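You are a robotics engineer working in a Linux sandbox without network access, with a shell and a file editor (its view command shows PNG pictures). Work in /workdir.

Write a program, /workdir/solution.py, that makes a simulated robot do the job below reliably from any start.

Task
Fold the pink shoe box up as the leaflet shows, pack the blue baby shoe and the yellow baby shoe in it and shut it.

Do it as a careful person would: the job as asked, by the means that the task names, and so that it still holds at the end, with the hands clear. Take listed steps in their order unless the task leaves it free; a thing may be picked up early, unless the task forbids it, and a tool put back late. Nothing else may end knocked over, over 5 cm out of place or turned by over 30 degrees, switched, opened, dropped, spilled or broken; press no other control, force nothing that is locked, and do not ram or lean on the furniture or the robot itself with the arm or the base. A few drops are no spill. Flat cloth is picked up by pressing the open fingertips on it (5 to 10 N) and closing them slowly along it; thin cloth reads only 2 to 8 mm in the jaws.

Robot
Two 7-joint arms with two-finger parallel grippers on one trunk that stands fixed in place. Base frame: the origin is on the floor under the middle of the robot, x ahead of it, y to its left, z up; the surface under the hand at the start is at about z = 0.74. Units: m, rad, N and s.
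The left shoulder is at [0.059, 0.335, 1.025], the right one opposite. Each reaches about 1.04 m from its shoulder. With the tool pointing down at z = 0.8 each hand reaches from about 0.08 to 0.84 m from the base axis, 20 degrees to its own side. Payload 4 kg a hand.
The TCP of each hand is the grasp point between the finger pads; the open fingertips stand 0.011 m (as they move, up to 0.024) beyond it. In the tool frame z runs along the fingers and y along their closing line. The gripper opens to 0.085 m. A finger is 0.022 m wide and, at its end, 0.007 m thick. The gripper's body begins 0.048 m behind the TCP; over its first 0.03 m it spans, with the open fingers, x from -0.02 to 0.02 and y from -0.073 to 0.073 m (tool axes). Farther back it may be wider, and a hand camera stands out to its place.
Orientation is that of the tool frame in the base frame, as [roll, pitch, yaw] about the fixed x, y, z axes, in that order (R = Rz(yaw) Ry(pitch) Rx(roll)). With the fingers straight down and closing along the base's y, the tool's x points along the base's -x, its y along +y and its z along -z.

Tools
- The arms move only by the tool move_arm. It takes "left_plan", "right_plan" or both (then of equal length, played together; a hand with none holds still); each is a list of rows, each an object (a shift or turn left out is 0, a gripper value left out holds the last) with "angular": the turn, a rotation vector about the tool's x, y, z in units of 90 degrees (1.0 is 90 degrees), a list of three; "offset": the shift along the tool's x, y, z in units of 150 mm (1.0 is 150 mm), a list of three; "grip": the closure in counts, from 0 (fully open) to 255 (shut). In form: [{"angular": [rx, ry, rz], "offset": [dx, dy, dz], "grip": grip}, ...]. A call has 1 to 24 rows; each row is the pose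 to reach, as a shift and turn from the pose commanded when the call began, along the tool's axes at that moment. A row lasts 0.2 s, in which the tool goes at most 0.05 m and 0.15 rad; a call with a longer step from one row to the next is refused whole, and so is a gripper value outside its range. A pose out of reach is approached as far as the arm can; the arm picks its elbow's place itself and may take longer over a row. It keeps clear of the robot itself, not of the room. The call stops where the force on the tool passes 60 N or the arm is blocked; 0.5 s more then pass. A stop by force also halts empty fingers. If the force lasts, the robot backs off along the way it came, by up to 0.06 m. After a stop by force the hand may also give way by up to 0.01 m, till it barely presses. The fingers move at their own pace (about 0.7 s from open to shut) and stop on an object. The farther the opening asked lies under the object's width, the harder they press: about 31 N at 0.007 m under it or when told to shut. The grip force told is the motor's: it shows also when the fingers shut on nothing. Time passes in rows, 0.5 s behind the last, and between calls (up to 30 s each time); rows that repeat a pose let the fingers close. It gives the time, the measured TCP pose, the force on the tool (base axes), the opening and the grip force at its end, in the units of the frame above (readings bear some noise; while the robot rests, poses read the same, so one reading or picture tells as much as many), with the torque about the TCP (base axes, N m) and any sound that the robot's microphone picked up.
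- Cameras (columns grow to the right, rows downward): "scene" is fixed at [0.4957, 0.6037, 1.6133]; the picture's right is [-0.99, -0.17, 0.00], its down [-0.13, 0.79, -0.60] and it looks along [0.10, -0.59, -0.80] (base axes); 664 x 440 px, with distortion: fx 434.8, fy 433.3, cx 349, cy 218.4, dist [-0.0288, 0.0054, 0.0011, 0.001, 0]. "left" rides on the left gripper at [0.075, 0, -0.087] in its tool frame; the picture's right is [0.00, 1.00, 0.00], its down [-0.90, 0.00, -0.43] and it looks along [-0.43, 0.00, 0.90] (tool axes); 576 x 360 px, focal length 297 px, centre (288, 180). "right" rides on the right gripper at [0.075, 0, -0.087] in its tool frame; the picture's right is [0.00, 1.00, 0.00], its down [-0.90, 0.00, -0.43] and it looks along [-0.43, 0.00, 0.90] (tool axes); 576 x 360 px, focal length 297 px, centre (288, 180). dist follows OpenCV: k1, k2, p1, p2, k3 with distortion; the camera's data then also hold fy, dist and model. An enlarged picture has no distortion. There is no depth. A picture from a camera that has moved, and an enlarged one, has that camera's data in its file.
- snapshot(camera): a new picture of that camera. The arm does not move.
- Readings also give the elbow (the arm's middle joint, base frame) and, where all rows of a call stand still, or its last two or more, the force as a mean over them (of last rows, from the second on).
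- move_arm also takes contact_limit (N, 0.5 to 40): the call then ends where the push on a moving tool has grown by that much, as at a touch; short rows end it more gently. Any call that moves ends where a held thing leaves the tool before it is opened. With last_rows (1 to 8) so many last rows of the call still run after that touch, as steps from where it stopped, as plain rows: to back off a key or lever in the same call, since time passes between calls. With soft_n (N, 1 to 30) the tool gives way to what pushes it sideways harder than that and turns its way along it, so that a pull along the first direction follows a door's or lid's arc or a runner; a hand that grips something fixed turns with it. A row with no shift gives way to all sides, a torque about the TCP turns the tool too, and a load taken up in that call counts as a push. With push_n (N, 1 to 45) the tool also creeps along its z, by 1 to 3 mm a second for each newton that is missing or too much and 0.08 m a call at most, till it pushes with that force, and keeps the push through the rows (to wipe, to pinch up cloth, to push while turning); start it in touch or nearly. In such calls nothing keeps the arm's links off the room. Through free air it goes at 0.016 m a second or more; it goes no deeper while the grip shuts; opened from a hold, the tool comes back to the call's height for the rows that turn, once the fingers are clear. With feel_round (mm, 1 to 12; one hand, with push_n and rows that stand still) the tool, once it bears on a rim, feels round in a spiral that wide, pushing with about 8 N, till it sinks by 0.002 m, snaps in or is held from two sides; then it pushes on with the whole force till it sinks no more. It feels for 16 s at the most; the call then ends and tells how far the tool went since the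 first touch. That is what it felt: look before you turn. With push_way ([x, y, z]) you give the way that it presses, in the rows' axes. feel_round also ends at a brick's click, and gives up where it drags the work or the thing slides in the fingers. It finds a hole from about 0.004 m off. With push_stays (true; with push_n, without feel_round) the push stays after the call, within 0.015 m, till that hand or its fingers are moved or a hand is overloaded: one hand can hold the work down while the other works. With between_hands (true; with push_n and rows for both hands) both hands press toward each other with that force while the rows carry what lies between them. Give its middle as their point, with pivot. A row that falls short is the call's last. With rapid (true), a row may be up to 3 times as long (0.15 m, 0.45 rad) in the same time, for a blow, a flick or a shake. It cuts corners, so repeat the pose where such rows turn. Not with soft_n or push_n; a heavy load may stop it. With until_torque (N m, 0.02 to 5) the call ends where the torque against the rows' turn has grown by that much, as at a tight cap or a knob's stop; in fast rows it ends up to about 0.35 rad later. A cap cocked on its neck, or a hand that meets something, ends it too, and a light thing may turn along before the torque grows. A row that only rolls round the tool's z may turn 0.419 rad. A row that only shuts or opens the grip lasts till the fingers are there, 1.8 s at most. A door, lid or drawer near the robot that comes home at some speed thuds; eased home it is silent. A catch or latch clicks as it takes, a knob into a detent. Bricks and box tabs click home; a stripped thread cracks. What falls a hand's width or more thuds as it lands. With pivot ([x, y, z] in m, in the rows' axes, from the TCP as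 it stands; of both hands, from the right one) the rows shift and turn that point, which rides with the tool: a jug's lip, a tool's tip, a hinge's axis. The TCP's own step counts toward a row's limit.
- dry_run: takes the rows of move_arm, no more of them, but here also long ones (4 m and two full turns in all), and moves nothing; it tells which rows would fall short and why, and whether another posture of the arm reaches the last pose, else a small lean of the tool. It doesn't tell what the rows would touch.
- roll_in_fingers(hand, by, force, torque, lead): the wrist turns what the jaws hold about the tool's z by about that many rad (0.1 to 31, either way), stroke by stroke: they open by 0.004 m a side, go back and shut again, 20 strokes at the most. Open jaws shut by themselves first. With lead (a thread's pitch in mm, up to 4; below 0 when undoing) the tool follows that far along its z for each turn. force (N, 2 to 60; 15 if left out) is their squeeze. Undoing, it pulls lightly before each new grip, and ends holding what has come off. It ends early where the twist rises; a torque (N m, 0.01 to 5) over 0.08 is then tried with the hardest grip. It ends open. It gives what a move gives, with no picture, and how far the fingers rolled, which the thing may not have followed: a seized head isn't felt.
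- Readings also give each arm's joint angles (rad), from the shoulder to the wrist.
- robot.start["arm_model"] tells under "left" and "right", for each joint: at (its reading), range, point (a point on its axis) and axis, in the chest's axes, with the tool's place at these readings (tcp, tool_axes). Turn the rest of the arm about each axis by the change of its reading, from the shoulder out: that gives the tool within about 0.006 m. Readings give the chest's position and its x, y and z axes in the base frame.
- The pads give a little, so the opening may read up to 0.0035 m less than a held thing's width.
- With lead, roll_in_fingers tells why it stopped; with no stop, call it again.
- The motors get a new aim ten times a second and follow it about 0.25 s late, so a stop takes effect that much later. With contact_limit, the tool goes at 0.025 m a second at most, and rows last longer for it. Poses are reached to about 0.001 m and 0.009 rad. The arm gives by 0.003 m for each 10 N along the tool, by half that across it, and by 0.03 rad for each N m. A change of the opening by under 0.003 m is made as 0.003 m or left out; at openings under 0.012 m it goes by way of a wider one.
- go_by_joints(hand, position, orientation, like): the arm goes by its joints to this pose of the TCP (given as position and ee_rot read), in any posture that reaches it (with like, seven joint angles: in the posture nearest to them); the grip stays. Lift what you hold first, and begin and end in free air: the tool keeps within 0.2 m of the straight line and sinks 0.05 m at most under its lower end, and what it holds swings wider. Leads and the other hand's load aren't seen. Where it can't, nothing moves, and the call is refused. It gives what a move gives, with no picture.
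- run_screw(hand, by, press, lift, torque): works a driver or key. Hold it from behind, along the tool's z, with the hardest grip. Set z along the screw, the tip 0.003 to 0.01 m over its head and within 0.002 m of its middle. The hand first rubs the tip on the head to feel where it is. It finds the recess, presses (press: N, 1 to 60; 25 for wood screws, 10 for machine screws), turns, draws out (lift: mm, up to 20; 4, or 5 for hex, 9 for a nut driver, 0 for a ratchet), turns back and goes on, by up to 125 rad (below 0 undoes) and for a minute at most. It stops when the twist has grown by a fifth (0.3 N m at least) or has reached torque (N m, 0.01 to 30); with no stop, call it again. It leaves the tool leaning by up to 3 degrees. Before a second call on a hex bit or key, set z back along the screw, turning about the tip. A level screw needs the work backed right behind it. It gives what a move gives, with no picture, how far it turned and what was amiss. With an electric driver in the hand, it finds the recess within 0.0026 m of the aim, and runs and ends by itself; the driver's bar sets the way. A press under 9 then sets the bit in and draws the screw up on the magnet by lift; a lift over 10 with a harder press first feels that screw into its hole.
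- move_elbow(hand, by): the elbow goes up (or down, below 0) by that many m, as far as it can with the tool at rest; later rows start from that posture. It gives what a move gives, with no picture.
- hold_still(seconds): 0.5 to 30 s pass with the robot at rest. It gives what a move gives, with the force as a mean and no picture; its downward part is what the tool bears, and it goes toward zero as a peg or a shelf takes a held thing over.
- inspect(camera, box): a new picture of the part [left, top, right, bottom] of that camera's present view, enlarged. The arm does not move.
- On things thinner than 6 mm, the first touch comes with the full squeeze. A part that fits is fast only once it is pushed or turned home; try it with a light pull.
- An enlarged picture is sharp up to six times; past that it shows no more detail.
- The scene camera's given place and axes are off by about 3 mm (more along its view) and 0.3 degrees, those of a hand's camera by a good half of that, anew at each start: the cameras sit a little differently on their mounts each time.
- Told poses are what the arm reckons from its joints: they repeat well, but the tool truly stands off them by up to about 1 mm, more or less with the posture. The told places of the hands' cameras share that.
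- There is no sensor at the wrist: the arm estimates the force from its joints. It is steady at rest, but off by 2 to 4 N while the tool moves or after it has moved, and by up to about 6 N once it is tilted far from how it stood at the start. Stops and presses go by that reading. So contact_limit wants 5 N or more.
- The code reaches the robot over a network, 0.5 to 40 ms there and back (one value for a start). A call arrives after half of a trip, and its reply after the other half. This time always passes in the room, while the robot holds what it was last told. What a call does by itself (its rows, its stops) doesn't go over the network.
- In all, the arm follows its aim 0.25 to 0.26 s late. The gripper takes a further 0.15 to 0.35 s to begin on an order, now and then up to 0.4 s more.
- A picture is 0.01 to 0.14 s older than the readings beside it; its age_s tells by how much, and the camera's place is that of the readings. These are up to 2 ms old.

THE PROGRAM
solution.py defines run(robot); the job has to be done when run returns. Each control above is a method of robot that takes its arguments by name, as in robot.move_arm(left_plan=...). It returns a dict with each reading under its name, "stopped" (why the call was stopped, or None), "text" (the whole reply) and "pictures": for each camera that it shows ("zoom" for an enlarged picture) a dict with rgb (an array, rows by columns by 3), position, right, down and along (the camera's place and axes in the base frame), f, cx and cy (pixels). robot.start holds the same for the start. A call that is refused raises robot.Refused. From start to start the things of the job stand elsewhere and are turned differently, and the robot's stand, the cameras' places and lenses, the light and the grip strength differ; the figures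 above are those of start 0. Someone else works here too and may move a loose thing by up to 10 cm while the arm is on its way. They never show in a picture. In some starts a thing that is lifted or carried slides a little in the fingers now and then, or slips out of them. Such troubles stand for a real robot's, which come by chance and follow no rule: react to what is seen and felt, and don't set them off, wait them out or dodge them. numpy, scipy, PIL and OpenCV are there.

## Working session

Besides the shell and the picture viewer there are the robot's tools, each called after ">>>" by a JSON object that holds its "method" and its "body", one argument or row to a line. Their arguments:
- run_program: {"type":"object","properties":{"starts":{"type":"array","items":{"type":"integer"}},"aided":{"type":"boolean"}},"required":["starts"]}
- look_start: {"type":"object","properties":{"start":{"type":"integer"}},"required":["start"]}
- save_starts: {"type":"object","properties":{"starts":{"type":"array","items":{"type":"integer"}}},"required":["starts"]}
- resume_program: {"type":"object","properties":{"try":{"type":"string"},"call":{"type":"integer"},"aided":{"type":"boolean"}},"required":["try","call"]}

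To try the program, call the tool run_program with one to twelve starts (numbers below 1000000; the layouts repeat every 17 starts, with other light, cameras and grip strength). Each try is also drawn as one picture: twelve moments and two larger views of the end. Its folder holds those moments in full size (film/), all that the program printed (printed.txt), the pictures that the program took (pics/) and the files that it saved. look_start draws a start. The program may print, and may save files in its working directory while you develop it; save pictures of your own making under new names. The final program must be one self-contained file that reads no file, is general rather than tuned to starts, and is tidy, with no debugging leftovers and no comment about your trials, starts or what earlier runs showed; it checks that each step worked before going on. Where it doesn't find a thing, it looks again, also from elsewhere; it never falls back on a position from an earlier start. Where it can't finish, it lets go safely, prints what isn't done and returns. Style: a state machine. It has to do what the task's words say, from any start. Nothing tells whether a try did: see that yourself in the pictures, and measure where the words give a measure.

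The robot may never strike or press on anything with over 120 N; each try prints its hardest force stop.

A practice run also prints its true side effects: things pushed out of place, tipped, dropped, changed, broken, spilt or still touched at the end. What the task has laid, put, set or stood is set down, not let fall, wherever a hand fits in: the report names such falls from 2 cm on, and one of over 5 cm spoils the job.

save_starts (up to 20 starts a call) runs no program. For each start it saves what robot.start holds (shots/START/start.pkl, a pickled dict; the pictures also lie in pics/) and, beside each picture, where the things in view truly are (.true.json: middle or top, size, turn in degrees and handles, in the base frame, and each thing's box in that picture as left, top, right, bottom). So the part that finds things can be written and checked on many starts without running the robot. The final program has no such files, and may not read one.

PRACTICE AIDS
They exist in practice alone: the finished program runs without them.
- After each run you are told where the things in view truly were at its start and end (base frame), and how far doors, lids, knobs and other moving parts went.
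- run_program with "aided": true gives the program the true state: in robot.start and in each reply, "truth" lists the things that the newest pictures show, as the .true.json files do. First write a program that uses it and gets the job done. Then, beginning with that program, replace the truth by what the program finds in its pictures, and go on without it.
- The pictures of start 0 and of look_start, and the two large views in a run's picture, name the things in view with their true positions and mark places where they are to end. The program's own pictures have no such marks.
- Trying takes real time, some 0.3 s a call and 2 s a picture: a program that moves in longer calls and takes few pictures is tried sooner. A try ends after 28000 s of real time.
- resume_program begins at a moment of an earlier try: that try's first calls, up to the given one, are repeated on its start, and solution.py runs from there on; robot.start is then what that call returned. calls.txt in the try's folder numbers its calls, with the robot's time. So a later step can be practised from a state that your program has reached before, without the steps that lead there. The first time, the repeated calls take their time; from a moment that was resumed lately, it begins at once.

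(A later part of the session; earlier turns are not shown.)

```bash
cd /workdir; ls; ls src my runs | head -150
```

```text
my
pics
runs
shots
solution.py
src
src_040
start0
my:
blank.png
e1.py
e2.py
e3.py
e4.py
e5.py
e6.py
e7.py
e8.py
e9.py
ed.py
fk.py
geo.py
hand.png
ik.py
jt.py
leaf.png
lg.sh
lib.py
mk.sh
mont.py
rect.py
replica.py
room.py
rr.py
rr2.py
scenes0.png
scenes1.png
scenes2.png
show.py
steps.py
steps_033.py
summ.py
t.png
tile.py
u.png
vt.py
vt1.py
vt2.py
vt3.py
vt4.py
vt5.py
vt6.py
vt7.py

runs:
002_start6
003_start15
004_start15
005_start15
006_start15
007_start15
008_start15
009_start15
010_start15
011_start15
012_start15
013_start15
014_start15
015_start15
016_start15
017_start15
018_start15
019_start15
020_start15
021_start0
021_start15
022_start15
023_start15
024_start15
025_start15
026_start0
026_start15
027_start0
028_start0
029_start0
030_start0
031_start0
032_start0
033_start0
034_start15
035_start20
035_start25
035_start27
035_start29
036_start20
037_start20
038_start20
039_start38
040_start39
040_start40
040_start41
040_start42
040_start43
040_start44
040_start45
040_start46
041_start46
042_start46
043_start46
044_start47
044_start48
044_start49
044_start50
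044_start51
044_start52
044_start53
044_start54

src:
a_base.py
b_vision.py
c_steps.py
d_job.py
dev_collect.py
dev_lib.py
dev_pack.py
dev_wrap.py
mk.sh
r1.py
res.sh
t1.py
x1.py
```

```bash
cd /workdir; cat src/a_base.py
```

```text
"""Fold the pink shoe box, pack the two baby shoes in it and shut it.

Lengths are in mm and angles in degrees. The box frame has its origin on the
table under the middle of the box's floor: u runs toward the lid, v to the
left and w up. Paths are written for the left hand and mirrored for the right.

Card springs back, so each crease is bent well past the angle it is to keep.
"""
import re
from collections import Counter
from contextlib import suppress

import cv2
import numpy as np
from scipy.spatial.transform import Rotation

HANDS = ('left', 'right')
SIGN = {'left': 1, 'right': -1}
OTHER = {'left': 'right', 'right': 'left'}
TABLE_Z = 740.0
FINGER = 10.6  # half the width of a finger
EASY_POSTURE = (-8, 31, -55, 94, 19, 75, 129)  # joint angles with the elbow up and out

# The blank: where its creases and edges lie while it is flat.
SKIN = 1.5  # half the thickness of the card
FLOOR_U, FLOOR_V, SIDE_U = 74.1, 96.5, 70.7
WALL, SIDE, RIDGE, INNER = 53.0, 53.5, 7.0, 50.6
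LID, LID_V, WING, FLAP = 138.0, 91.8, 45.2, 44.5
FRONT_END = -(FLOOR_U + WALL + RIDGE + INNER)
LID_START = FLOOR_U + WALL
LID_END = LID_START + LID


class Trouble(Exception):
    """A step did not go as planned and has to be tried again."""


def sin(angle):
    return np.sin(np.radians(angle))


def cos(angle):
    return np.cos(np.radians(angle))


def rotation(vector):
    return Rotation.from_rotvec(np.radians(vector)).as_matrix()


def wrap(angle, start=-180, period=360):
    return (angle - start) % period + start


class Frame:
    """A place on the table with a direction."""

    def __init__(self, x, y, yaw):
        self.origin = np.array([x, y, TABLE_Z])
        self.yaw = yaw
        self.axes = rotation([0, 0, yaw])

    def to_base(self, points):
        return np.asarray(points, float) @ self.axes.T + self.origin

    def to_local(self, points):
        return (np.asarray(points, float) - self.origin) @ self.axes

    def toward(self, other, share):
        x, y, _ = self.origin + share * (other.origin - self.origin)
        return Frame(x, y, self.yaw + share * (other.yaw - self.yaw))

    def moved(self, u, v):
        return Frame(*self.to_base([u, v, 0])[:2], self.yaw)

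    def distance(self, other):
        return np.linalg.norm(self.origin - other.origin)

    def pose(self, hand, tip, heading=180, lean=(0, 0), gap=0):
        """A hand's pose: fingertip x, y, z, heading, lean in x and y, gap.

        The heading is the side its camera is on, the lean the way its wrist
        is tipped, and the gap the opening of its fingers.
        """
        mirror = np.array([1, SIGN[hand], 1])
        lean_x, lean_y, _ = self.axes @ (mirror * [*lean, 0])
        heading = 180 + SIGN[hand] * (heading - 180) + self.yaw
        return np.array([*self.to_base(mirror * tip), heading, lean_x, lean_y, gap])

    def shifted(self, pose, shift):
        return pose + [*(self.axes @ shift), 0, 0, 0, 0]


# ------------------------------------------------------------------- the arms

def finger_reach(gap):
    """How far the fingertips stand beyond the TCP."""
    return np.sqrt(57.15 ** 2 - (gap / 2 - 5) ** 2) - 32.93


def tool_frame(pose):
    axes = rotation([-pose[5], pose[4], 0]) @ rotation([0, 0, pose[3]]) @ np.diag([1, -1, -1])
    return pose[:3] - axes[:, 2] * finger_reach(pose[6]), axes


def raised(pose, height):
    return np.array([*pose[:2], max(pose[2], TABLE_Z + height), *pose[3:]])


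class Arms:
    """Moves both hands through lists of poses and keeps their readings."""

    def __init__(self, robot):
        self.robot = robot
        self.reading = robot.start
        self.clicked = False
        self.aim = {}
        for hand in HANDS:
            self.aim[hand] = self.measured(hand, 180 + SIGN[hand] * 125, self.width(hand))

    def width(self, hand):
        return np.clip(self.reading[hand + '_grip_width'] * 1000, 0, 85)

    def measured(self, hand, near_heading, gap):
        axes = Rotation.from_euler('xyz', self.reading[hand + '_ee_rot']).as_matrix()
        tip = np.array(self.reading[hand + '_position']) * 1000 + axes[:, 2] * finger_reach(gap)
        up = -axes[:, 2]
        spread = max(np.hypot(up[0], up[1]), 1e-9)
        lean = up[:2] / spread * np.degrees(np.arctan2(spread, up[2]))
        side = rotation([-lean[1], lean[0], 0]).T @ axes[:, 0]
        heading = wrap(np.degrees(np.arctan2(side[1], side[0])), near_heading - 180)
        return np.array([*tip, heading, *lean, gap])

    def actual(self, hand):
        return self.measured(hand, self.aim[hand][3], self.aim[hand][6])

    def give(self, hand):
        """How far the hand is pushed off the place it was sent to."""
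        return (self.actual(hand) - self.aim[hand])[:3]

    def rows(self, paths, step, turn):
        """Cuts the paths into rows; the hands pass their n-th poses together."""
        rows = {hand: [] for hand in paths}
        here = {hand: self.aim[hand] for hand in paths}
        for index in range(max(map(len, paths.values()))):
            there = {hand: path[min(index, len(path) - 1)] for hand, path in paths.items()}
            count = 1
            for hand in paths:
                change = there[hand] - here[hand]
                tipping = np.hypot(change[4], change[5])
                count = max(count, (np.linalg.norm(change[:3]) + 0.42 * tipping) / step,
                            1.1 * np.hypot(change[3], tipping) / turn)
            count = int(np.ceil(count - 1e-6))
            for hand in paths:
                rows[hand] += list(np.linspace(here[hand], there[hand], count + 1)[1:])
            here = there
        return rows

    def plan(self, hand, rows):
        start, start_axes = tool_frame(self.aim[hand])
        plan = []
        for pose in rows:
            place, axes = tool_frame(pose)
            turn = Rotation.from_matrix(start_axes.T @ axes).as_rotvec()
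            plan.append({'offset': ((place - start) @ start_axes / 150).tolist(),
                         'angular': (turn / (np.pi / 2)).tolist(),
                         'grip': int(np.clip(round(255 - 3 * pose[6]), 0, 255))})
        return plan

    def move(self, paths, step=40, turn=8, touch=None, carrying=False):
        """Plays the paths at `step` mm and `turn` degrees a row at the most.

        With `touch` (N) it ends at a contact and then returns True.
        """
        rows = self.rows(paths, step, turn)
        while all(rows.values()):
            options = {hand + '_plan': self.plan(hand, part[:24]) for hand, part in rows.items()}
            if step > 48 or turn > 8.5:
                options['rapid'] = True
            if touch:
                options['contact_limit'] = touch
            self.note(self.robot.move_arm(**options))
            wanted = dict(self.aim)
            self.aim.update({hand: part[:24][-1] for hand, part in rows.items()})
            stop, text = self.reading['stopped'], self.reading['text']
            if not stop and 'out of reach' not in text:
                rows = {hand: part[24:] for hand, part in rows.items()}
                continue
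            self.aim.update({hand: self.actual(hand) for hand in HANDS if stop or f'{hand} hand out of reach' in text})
            if stop and 'left the tool' in stop and not carrying:
                done = int(re.search(r'stopped in row (\d+)', text).group(1)) - 1
                rest = {hand: rows[hand][done:] if hand in rows else [wanted[hand]] for hand in HANDS}
                rows = self.rows(rest, max(step, 20), turn)
            elif stop and touch and 'left the tool' not in stop:
                return True
            else:
                raise Trouble(stop or 'a pose is out of reach')
        return False

    def travel(self, goals, height):
        """Takes the hands over their goals, no lower than `height` on the way."""
        if any(self.aim[hand][2] < TABLE_Z + height - 5 for hand in goals):
            self.move({hand: [raised(self.aim[hand], height)] for hand in goals})
        self.move({hand: [raised(goal, height)] * 2 for hand, goal in goals.items()}, step=70, turn=20)

    def settle(self, hand, slack):
        """Turning a hand drags its elbow round; this takes it out of the other arm's way again.

        It also brings a hand in free air exactly to its aim.
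        """
        dragged = np.degrees(self.reading[hand + '_joint angles'][2]) - EASY_POSTURE[2]
        if abs(dragged) > slack or np.linalg.norm(self.give(hand)) > 2:
            place, axes = tool_frame(self.aim[hand])
            like = [*EASY_POSTURE[:6], EASY_POSTURE[6] - SIGN[hand] * (self.aim[hand][3] - 180)]
            with suppress(self.robot.Refused):
                self.note(self.robot.go_by_joints(
                    hand=hand, position=(place / 1000).tolist(), like=np.radians(like).tolist(),
                    orientation=Rotation.from_matrix(axes).as_euler('xyz').tolist()))

    def wait(self, seconds):
        self.note(self.robot.hold_still(seconds=seconds))

    def note(self, reading):
        self.reading = reading
        self.clicked |= bool(re.search(r'heard:.*click', reading['text']))
```

```bash
cd /workdir; cat src/c_steps.py
```

```text
# ---------------------------------------------------------------- the folding

def back_and_up(angle):
    """The u, w direction of a front panel that is folded up by this angle."""
    return np.array([-cos(angle), sin(angle)])


def on_inner_wall(front, slope, along):
    """A point on the inner wall's outside; `slope` is the sum of the three folds."""
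    ridge = min(front + 82, front + 0.85 * (slope - front))
    return ([-FLOOR_U, SKIN] + WALL * back_and_up(front) + RIDGE * back_and_up(ridge)
            + (along - RIDGE) * back_and_up(slope) + SKIN * back_and_up(slope - 90))


def on_lid(back, slope, along, inward=0):
    """A u, w point beside the lid; `slope` is the sum of the two folds."""
    return np.array([FLOOR_U + WALL * cos(back) + along * cos(slope) - inward * sin(slope),
                     SKIN + WALL * sin(back) + along * sin(slope) + inward * cos(slope)])


class Folder:
    """The motions that work on the box, which stands at `box`."""

    def __init__(self, arms, box, confirm):
        self.arms = arms
        self.box = box
        self.confirm = confirm

    def approach(self, goals, height=100):
        """Hovers, makes sure that the box is still there, and goes down."""
        self.arms.travel(goals, height)
        for hand in goals:
            self.arms.settle(hand, 70)
        self.confirm()
        self.arms.move({hand: [goal] for hand, goal in goals.items()})

    def hold_and_approach(self, hand, goal, spot, heading=180, lean=(0, 10), depth=9, height=100):
        """Brings a hand to its goal; the other one pins the card to the table."""
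        holder = OTHER[hand]
        self.approach({hand: goal, holder: self.box.pose(holder, (*spot, 14), heading, lean)}, height)
        held = self.box.pose(holder, (*spot, -depth), heading, lean)
        self.arms.move({holder: [held]}, step=7)
        if abs(self.arms.give(holder)[2] - depth - 2 * SKIN - FINGER * sin(abs(lean[0]))) > 5:
            raise Trouble('the holding hand is not on the card')
        return held

    def slide_to(self, goal, standing, height):
        """Slides the card to the goal between both hands; `standing` names the sides that are up."""
        def beside(frame, hand, out, w=-0.3):
            edge, lean = (FLOOR_V + SKIN, 14) if hand in standing else (FLOOR_V + SIDE, 0)
            tip = (0, edge + FINGER * cos(lean) + out + max(w, 0) * sin(lean), w)
            return frame.pose(hand, tip, 270, (0, lean), 70)

        start = self.box
        count = int(max(abs(goal.yaw - start.yaw) / 3, start.distance(goal) / 15)) + 1
        way = [start.toward(goal, share) for share in np.linspace(0, 1, count + 1)]
        self.approach({hand: beside(start, hand, 12, 15) for hand in HANDS}, height)
        self.arms.move({hand: [beside(start, hand, out) for out in (12, -4, -4)] for hand in HANDS}, step=6)
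        self.arms.move({hand: [beside(frame, hand, -4) for frame in way]
                        + [beside(goal, hand, out) for out in (-4, -1, 5)]
                        + [beside(goal, hand, 5, 20)] for hand in HANDS})

    def fold_over(self, hand, u, hinge, width, top, spot):
        """Prises a panel up by its edge, gets under it and lays it over to `top`."""
        def edge(out, w, lean):
            tip = (u, hinge + out + FINGER * cos(lean), w - FINGER * sin(lean))
            return self.box.pose(hand, tip, 270, (0, lean))

        def arc(angle, radius, under, lean):
            return edge(radius * cos(angle) + under * sin(angle),
                        SKIN + radius * sin(angle) - under * cos(angle), lean)

        radius = width - 9
        self.hold_and_approach(hand, edge(width + 8, 10, 0), spot)
        prise = [arc(angle, radius, max(-0.2, 1.8 - angle / 5), 0) for angle in range(5, 61, 5)]
        self.arms.move({hand: [edge(width + 8, -0.5, 0), edge(radius, -0.5, 0)] + prise}, step=6)
        self.arms.move({hand: [arc(55, width + 4.5, 4, 0), edge(width + 6, 25, 12), edge(width + 6, 10.5, 25),
                               edge(width - 8, 10.5, 25), arc(40, radius, SKIN, 35)]}, step=12)
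        over = [arc(angle, radius, SKIN, min(35, 73.5 - 0.35 * angle))
                for angle in [*range(50, top - 5, 12), top]]
        self.arms.move({hand: over}, step=12)
        self.arms.wait(5)
        self.arms.move({hand: over[-2:3:-2] + [arc(75, radius, 6, 35)]}, step=25)

    def fold_side(self, hand):
        self.fold_over(hand, -25, FLOOR_V, SIDE, 153, (30, 35))

    def fold_wing(self, hand):
        self.fold_over(hand, 218, LID_V, WING, 165, (158, 40))

    def fold_ears(self, hand, ears):
        """Swings ears in, each lying loosely between the jaws.

        `ears` lists their ends of the side (-1 front, 1 back) and angles.
        """
        def around(end, angle, gap, w=21.5, push=0):
            tip = (end * (SIDE_U + 45 * cos(angle)), FLOOR_V + 0.4 - 45 * sin(angle) - push, w)
            return self.box.pose(hand, tip, 270 + end * (90 - angle), (0, 1), gap)

        for number, (end, angle) in enumerate(ears):
            start = around(end, angle + 4, 44)
            if number == 0:
                self.hold_and_approach(hand, raised(start, 75), (240, 65), 180, (8, 12), 5)
            else:
                self.arms.travel({hand: start}, 75)
            self.arms.move({hand: [start]})
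            swing = [around(end, a, 7) for a in [angle + 6] * 4 + [*np.linspace(angle + 12, 150, 11), 150]]
            self.arms.move({hand: swing}, step=50, turn=20)
            self.arms.wait(3.5)
            back = [around(end, a, 7, push=push) for a, push in ((135, 0), (120, 1), (105, 2), (92, 2), (92, 2))]
            self.arms.move({hand: back + [around(end, 90, 24, push=2)] * 4 + [around(end, 90, 24, 76)]},
                           step=50, turn=20)

    def roll_front(self, hand, v=32):
        """Raises the front wall and rolls its inner wall over the ears and down."""
        def face(point, v=v):
            return self.box.pose(hand, (point[0] - FINGER, v, point[1]))

        def hook(front, bend, lead, overlap):
            edge = on_inner_wall(front, front + bend, RIDGE + INNER)
            return face(edge - lead * back_and_up(front) + [1, -overlap])

        def carry(front, bend):
            return face(on_inner_wall(front, front + bend, 45) - 2 * back_and_up(front) + [1, 0])

        def straddle(point, gap):
            return self.box.pose(hand, (point[0] - gap / 2, v, point[1]), 270, gap=gap)

        def tuck(front, slope, outer_finger):
            point = ([-FLOOR_U, SKIN] + WALL * back_and_up(front) + RIDGE * back_and_up(front + 70)
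                     + 37 * back_and_up(slope) + back_and_up(slope + 90))
            return straddle(point, point[0] - outer_finger)

        move, holder = self.arms.move, OTHER[hand]
        held = self.hold_and_approach(hand, face((FRONT_END - 10, 10), 20), (26, 27), 360, (28, 0), 11, 120)
        braced = self.box.shifted(held, [-6, 0, 0])
        move({hand: [face((FRONT_END + ahead, -0.3), 20) for ahead in (-10, 2, 8)],
              holder: [held, held, braced]}, step=5)
        felt = 7.2 + self.arms.give(hand)[0]
        if abs(felt) < 4:
            self.box = self.box.moved(felt, 0)
        move({hand: [face(on_inner_wall(front, slope, RIDGE + INNER) + [lead, -1.5], 20) for front, slope, lead in (
            (0, 8, 8), (0, 16, 8.5), (1, 25, 8.5), (4, 35, 7.5), (7, 44, 6.5), (10, 53, 6), (12, 66, 5))]}, step=4)
        move({hand: [face((-168, 36), 20), face((FRONT_END - 8, 15), 20), face((FRONT_END - 8, 0.5))],
              holder: [held]}, step=10)
        move({hand: [face((FRONT_END + 5, 5)), hook(5, 18, 7, 8), hook(10, 28, 6, 8), hook(16, 40, 5, 8)],
              holder: [braced]}, step=5)
        move({hand: [hook(22, 54, 4, 9), hook(26, 64, 4, 12)], holder: [braced, held]}, step=5)
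        move({hand: [carry(*folds) for folds in ((32, 76), (40, 85), (50, 91), (60, 95), (70, 98), (80, 100))]},
             step=6)
        top = on_inner_wall(80, 180, 45) - [0, 2.5]
        move({hand: [straddle(top, 0)]})
        move({hand: [straddle(top, gap) for gap in np.linspace(8, top[0] + 104, 8)]}, step=5)
        move({hand: [tuck(80, 188, -104), tuck(80, 198, -102), tuck(80, 208, -96)]}, step=5)
        move({hand: [tuck(82, 215, -84), tuck(85, 225, -80), tuck(87, 235, -78)]}, step=5)
        move({hand: [tuck(88, 245, -77), tuck(89, 255, -76)]}, step=5)
        move({hand: [straddle((-69, 19), 0)] * 5}, step=6)
        if self.arms.width(hand) < 5:
            raise Trouble('the inner wall has not come over')

    def lock_front(self, hand, v=35):
        """Pinches the doubled wall and presses on its ridge till the tabs click."""
        def pinch(gap, lean=20):
            return self.box.pose(hand, (-70, v, 21), 270, (0, lean), gap)

        def press(w, v=62):
            return self.box.pose(presser, (-69, v, w), 450, (0, 28))

        move, presser = self.arms.move, OTHER[hand]
        move({hand: [pinch(12, 0)] * 2,
              presser: [self.box.pose(presser, tip, 360, (28, 0)) for tip in ((35, 27, 30), (60, 40, 90))]})
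        move({hand: [pinch(12)],
              presser: [self.box.pose(presser, (20, 110, 100), 450, (10, 28)), press(100, 110), press(72)]},
             step=60, turn=18)
        for attempt in range(4):
            move({hand: [pinch(0)] * 4})
            if attempt % 2:
                move({hand: [pinch(15)] * 4})
            move({presser: [press(64), press(54), press(54)]}, step=5)
            if attempt % 2:
                move({hand: [pinch(0)] * 4})
            move({hand: [pinch(15)] * 4})
            move({presser: [press(44)] * 8}, step=3)
            move({presser: [press(70)]}, step=10)
            if self.arms.clicked:
                break
        move({hand: [pinch(30)] * 3 + [self.box.shifted(pinch(30), [0, 20 * SIGN[hand], 80])],
              presser: [press(80, 70)] * 3 + [press(120, 110)]}, step=20)

    def crease_flap(self, hand, top=104):
        """Bends the flap just so far that it stays springy and can hold the lid."""
        def edge(out, w, v):
            return self.box.pose(hand, (LID_END + out + FINGER, v, w), 180, (0, 6))

        def arc(angle, radius, under, v):
            return edge(radius * cos(angle) + under * sin(angle),
                        SKIN + radius * sin(angle) - under * cos(angle), v)

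        def hook(angle):
            return edge(FLAP * cos(angle) + SKIN * sin(angle) - 2, FLAP * sin(angle) - 10.5, 60)

        move, holder, radius = self.arms.move, OTHER[hand], FLAP - 9
        held = self.hold_and_approach(hand, edge(FLAP + 8, 10, 30), (139, -15), 180, (-15, 8), 7)
        prise = [arc(angle, radius, max(-0.2, 1.8 - angle / 5), 30) for angle in range(5, 61, 5)]
        move({hand: [edge(out, -0.3, 30) for out in (FLAP + 8, FLAP, radius)] + prise,
              holder: [held, held, self.box.shifted(held, [6, 0, 0])]}, step=6)
        move({hand: [arc(55, FLAP + 4.5, 4, 30), edge(FLAP + 6, 25, 30), edge(FLAP + 6, 8, 60), edge(FLAP - 4, 8, 60)]
              + [hook(angle) for angle in (35, 50, 65, 80)] + [arc(top, 33, SKIN, 60)], holder: [held]}, step=10)
        self.arms.wait(1)
        move({hand: [hook(70), hook(45), edge(38, 60, 60)]}, step=25)

    def raise_back(self, hand, start, top=84, lean=17):
        """Lifts the lid by a wing, which stands the back wall up."""
        def on_wing(back, gap, away=0):
            u, w = on_lid(back, back, 80 + away * sin(lean), 18 + away * cos(lean))
            return self.box.pose(hand, (u, LID_V - SKIN - 0.06 * away, w), 180, (lean - back, -4), gap)

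        move = self.arms.move
        self.hold_and_approach(hand, on_wing(start, 36, 45), (-30, 30), 180, (-6, 8))
        move({hand: [on_wing(start, 36)] + [on_wing(start, 0)] * 5}, step=15)
        move({hand: [on_wing(back, 0) for back in np.linspace(start, top, 13)]}, step=25)
        self.arms.wait(4)
        move({hand: [on_wing(back, 0) for back in np.linspace(top, 44, 5)]
              + [on_wing(44, 36)] * 4 + [on_wing(44, 36, 50)]}, step=25)

    def shut_lid(self, hand, start, height, gap=84, v=38):
        """One hand swings the lid over; the other stops the box and tucks the flap in."""
        def across(lean):
            return np.array([cos(lean), -sin(lean)])

        def finger(point, lean, spin=0):
            half = gap / 2 + 3
            u, w = point + half * sin(spin) * across(lean)
            return self.box.pose(hand, (u, v - half * cos(spin), w), 180 + spin, (lean, 0), gap)

        def behind(back, overlap, lean, clear=-1):
            corner = on_lid(back, back, LID, -SKIN)
            return finger(corner + (FINGER + clear) * across(lean) + overlap * across(lean + 90), lean)

        def push(slope, along, lean, spin=0):
            thickness = FINGER * cos(spin) + 3.5 * sin(spin)
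            return finger(on_lid(90, slope, along, -SKIN) + thickness * across(lean), lean, spin)

        def clamp(ajar):
            return finger([FLOOR_U + SKIN, 42] - (gap + 3) * across(ajar + 8), ajar + 8, 90)

        def front(u, w, lean):
            return self.box.pose(helper, (u - FINGER * cos(lean), 0, w - FINGER * sin(lean)), 180, (-lean, 0), 76)

        def on_flap(ajar, bend, push_in=0):
            slope = 180 - ajar + bend
            point = on_lid(90, 180 - ajar, LID) + 26 * across(-slope) + SKIN * across(90 - slope)
            return front(*(point + push_in * across(ajar - 15)), 15)

        move, helper, wall = self.arms.move, OTHER[hand], -FLOOR_U - SKIN
        self.approach({helper: front(wall - 14, 40, 35), hand: behind(start, 22, -5, 24)}, height)
        move({helper: [front(wall, 40, 35)], hand: [behind(start, 22, 0, 14)]}, step=10)
        move({hand: [behind(*way) for way in np.linspace((start, 22, 0), (70, 15, 14), 5)]}, step=15)
        move({hand: [behind(80, 17, 18), push(92, 116, 22), push(98, 104, 26), push(104, 92, 30),
                     push(110, 84, 32), push(118, 82, 34)]}, step=15)
        move({hand: [push(118 + k, 82, 34, 15 * k) for k in range(1, 7)]}, step=25)
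        move({hand: [push(134, 82, 34, 90), push(144, 82, 34, 90), clamp(26)]}, step=15)
        move({helper: [front(-112, 50, 35), front(-118, 100, 25), front(-105, 135, 15)]}, step=25)
        move({helper: [on_flap(26, bend, 0.15 * max(0, bend - 60))
                       for bend in (20, 40, 55, 65, 75, 85, 95, 102, 108)]}, step=8)
        move({hand: [clamp(ajar) for ajar in (22, 18, 14)],
              helper: [on_flap(ajar, 108, 7) for ajar in (23, 19, 15)]}, step=6)
        move({helper: [on_flap(15, 108, -8), front(-115, 70, 15)]}, step=10)
        move({hand: [clamp(8), clamp(4)]}, step=5)
        if self.arms.give(hand)[2] > 3.5:
            raise Trouble('the flap is not inside the front wall')
        move({hand: [clamp(0), clamp(-4)]}, step=5)
        self.arms.wait(8)
        move({hand: [self.box.shifted(clamp(-4), shift) for shift in ([3, 0, 9], [8, 0, 40])]}, step=6)
```

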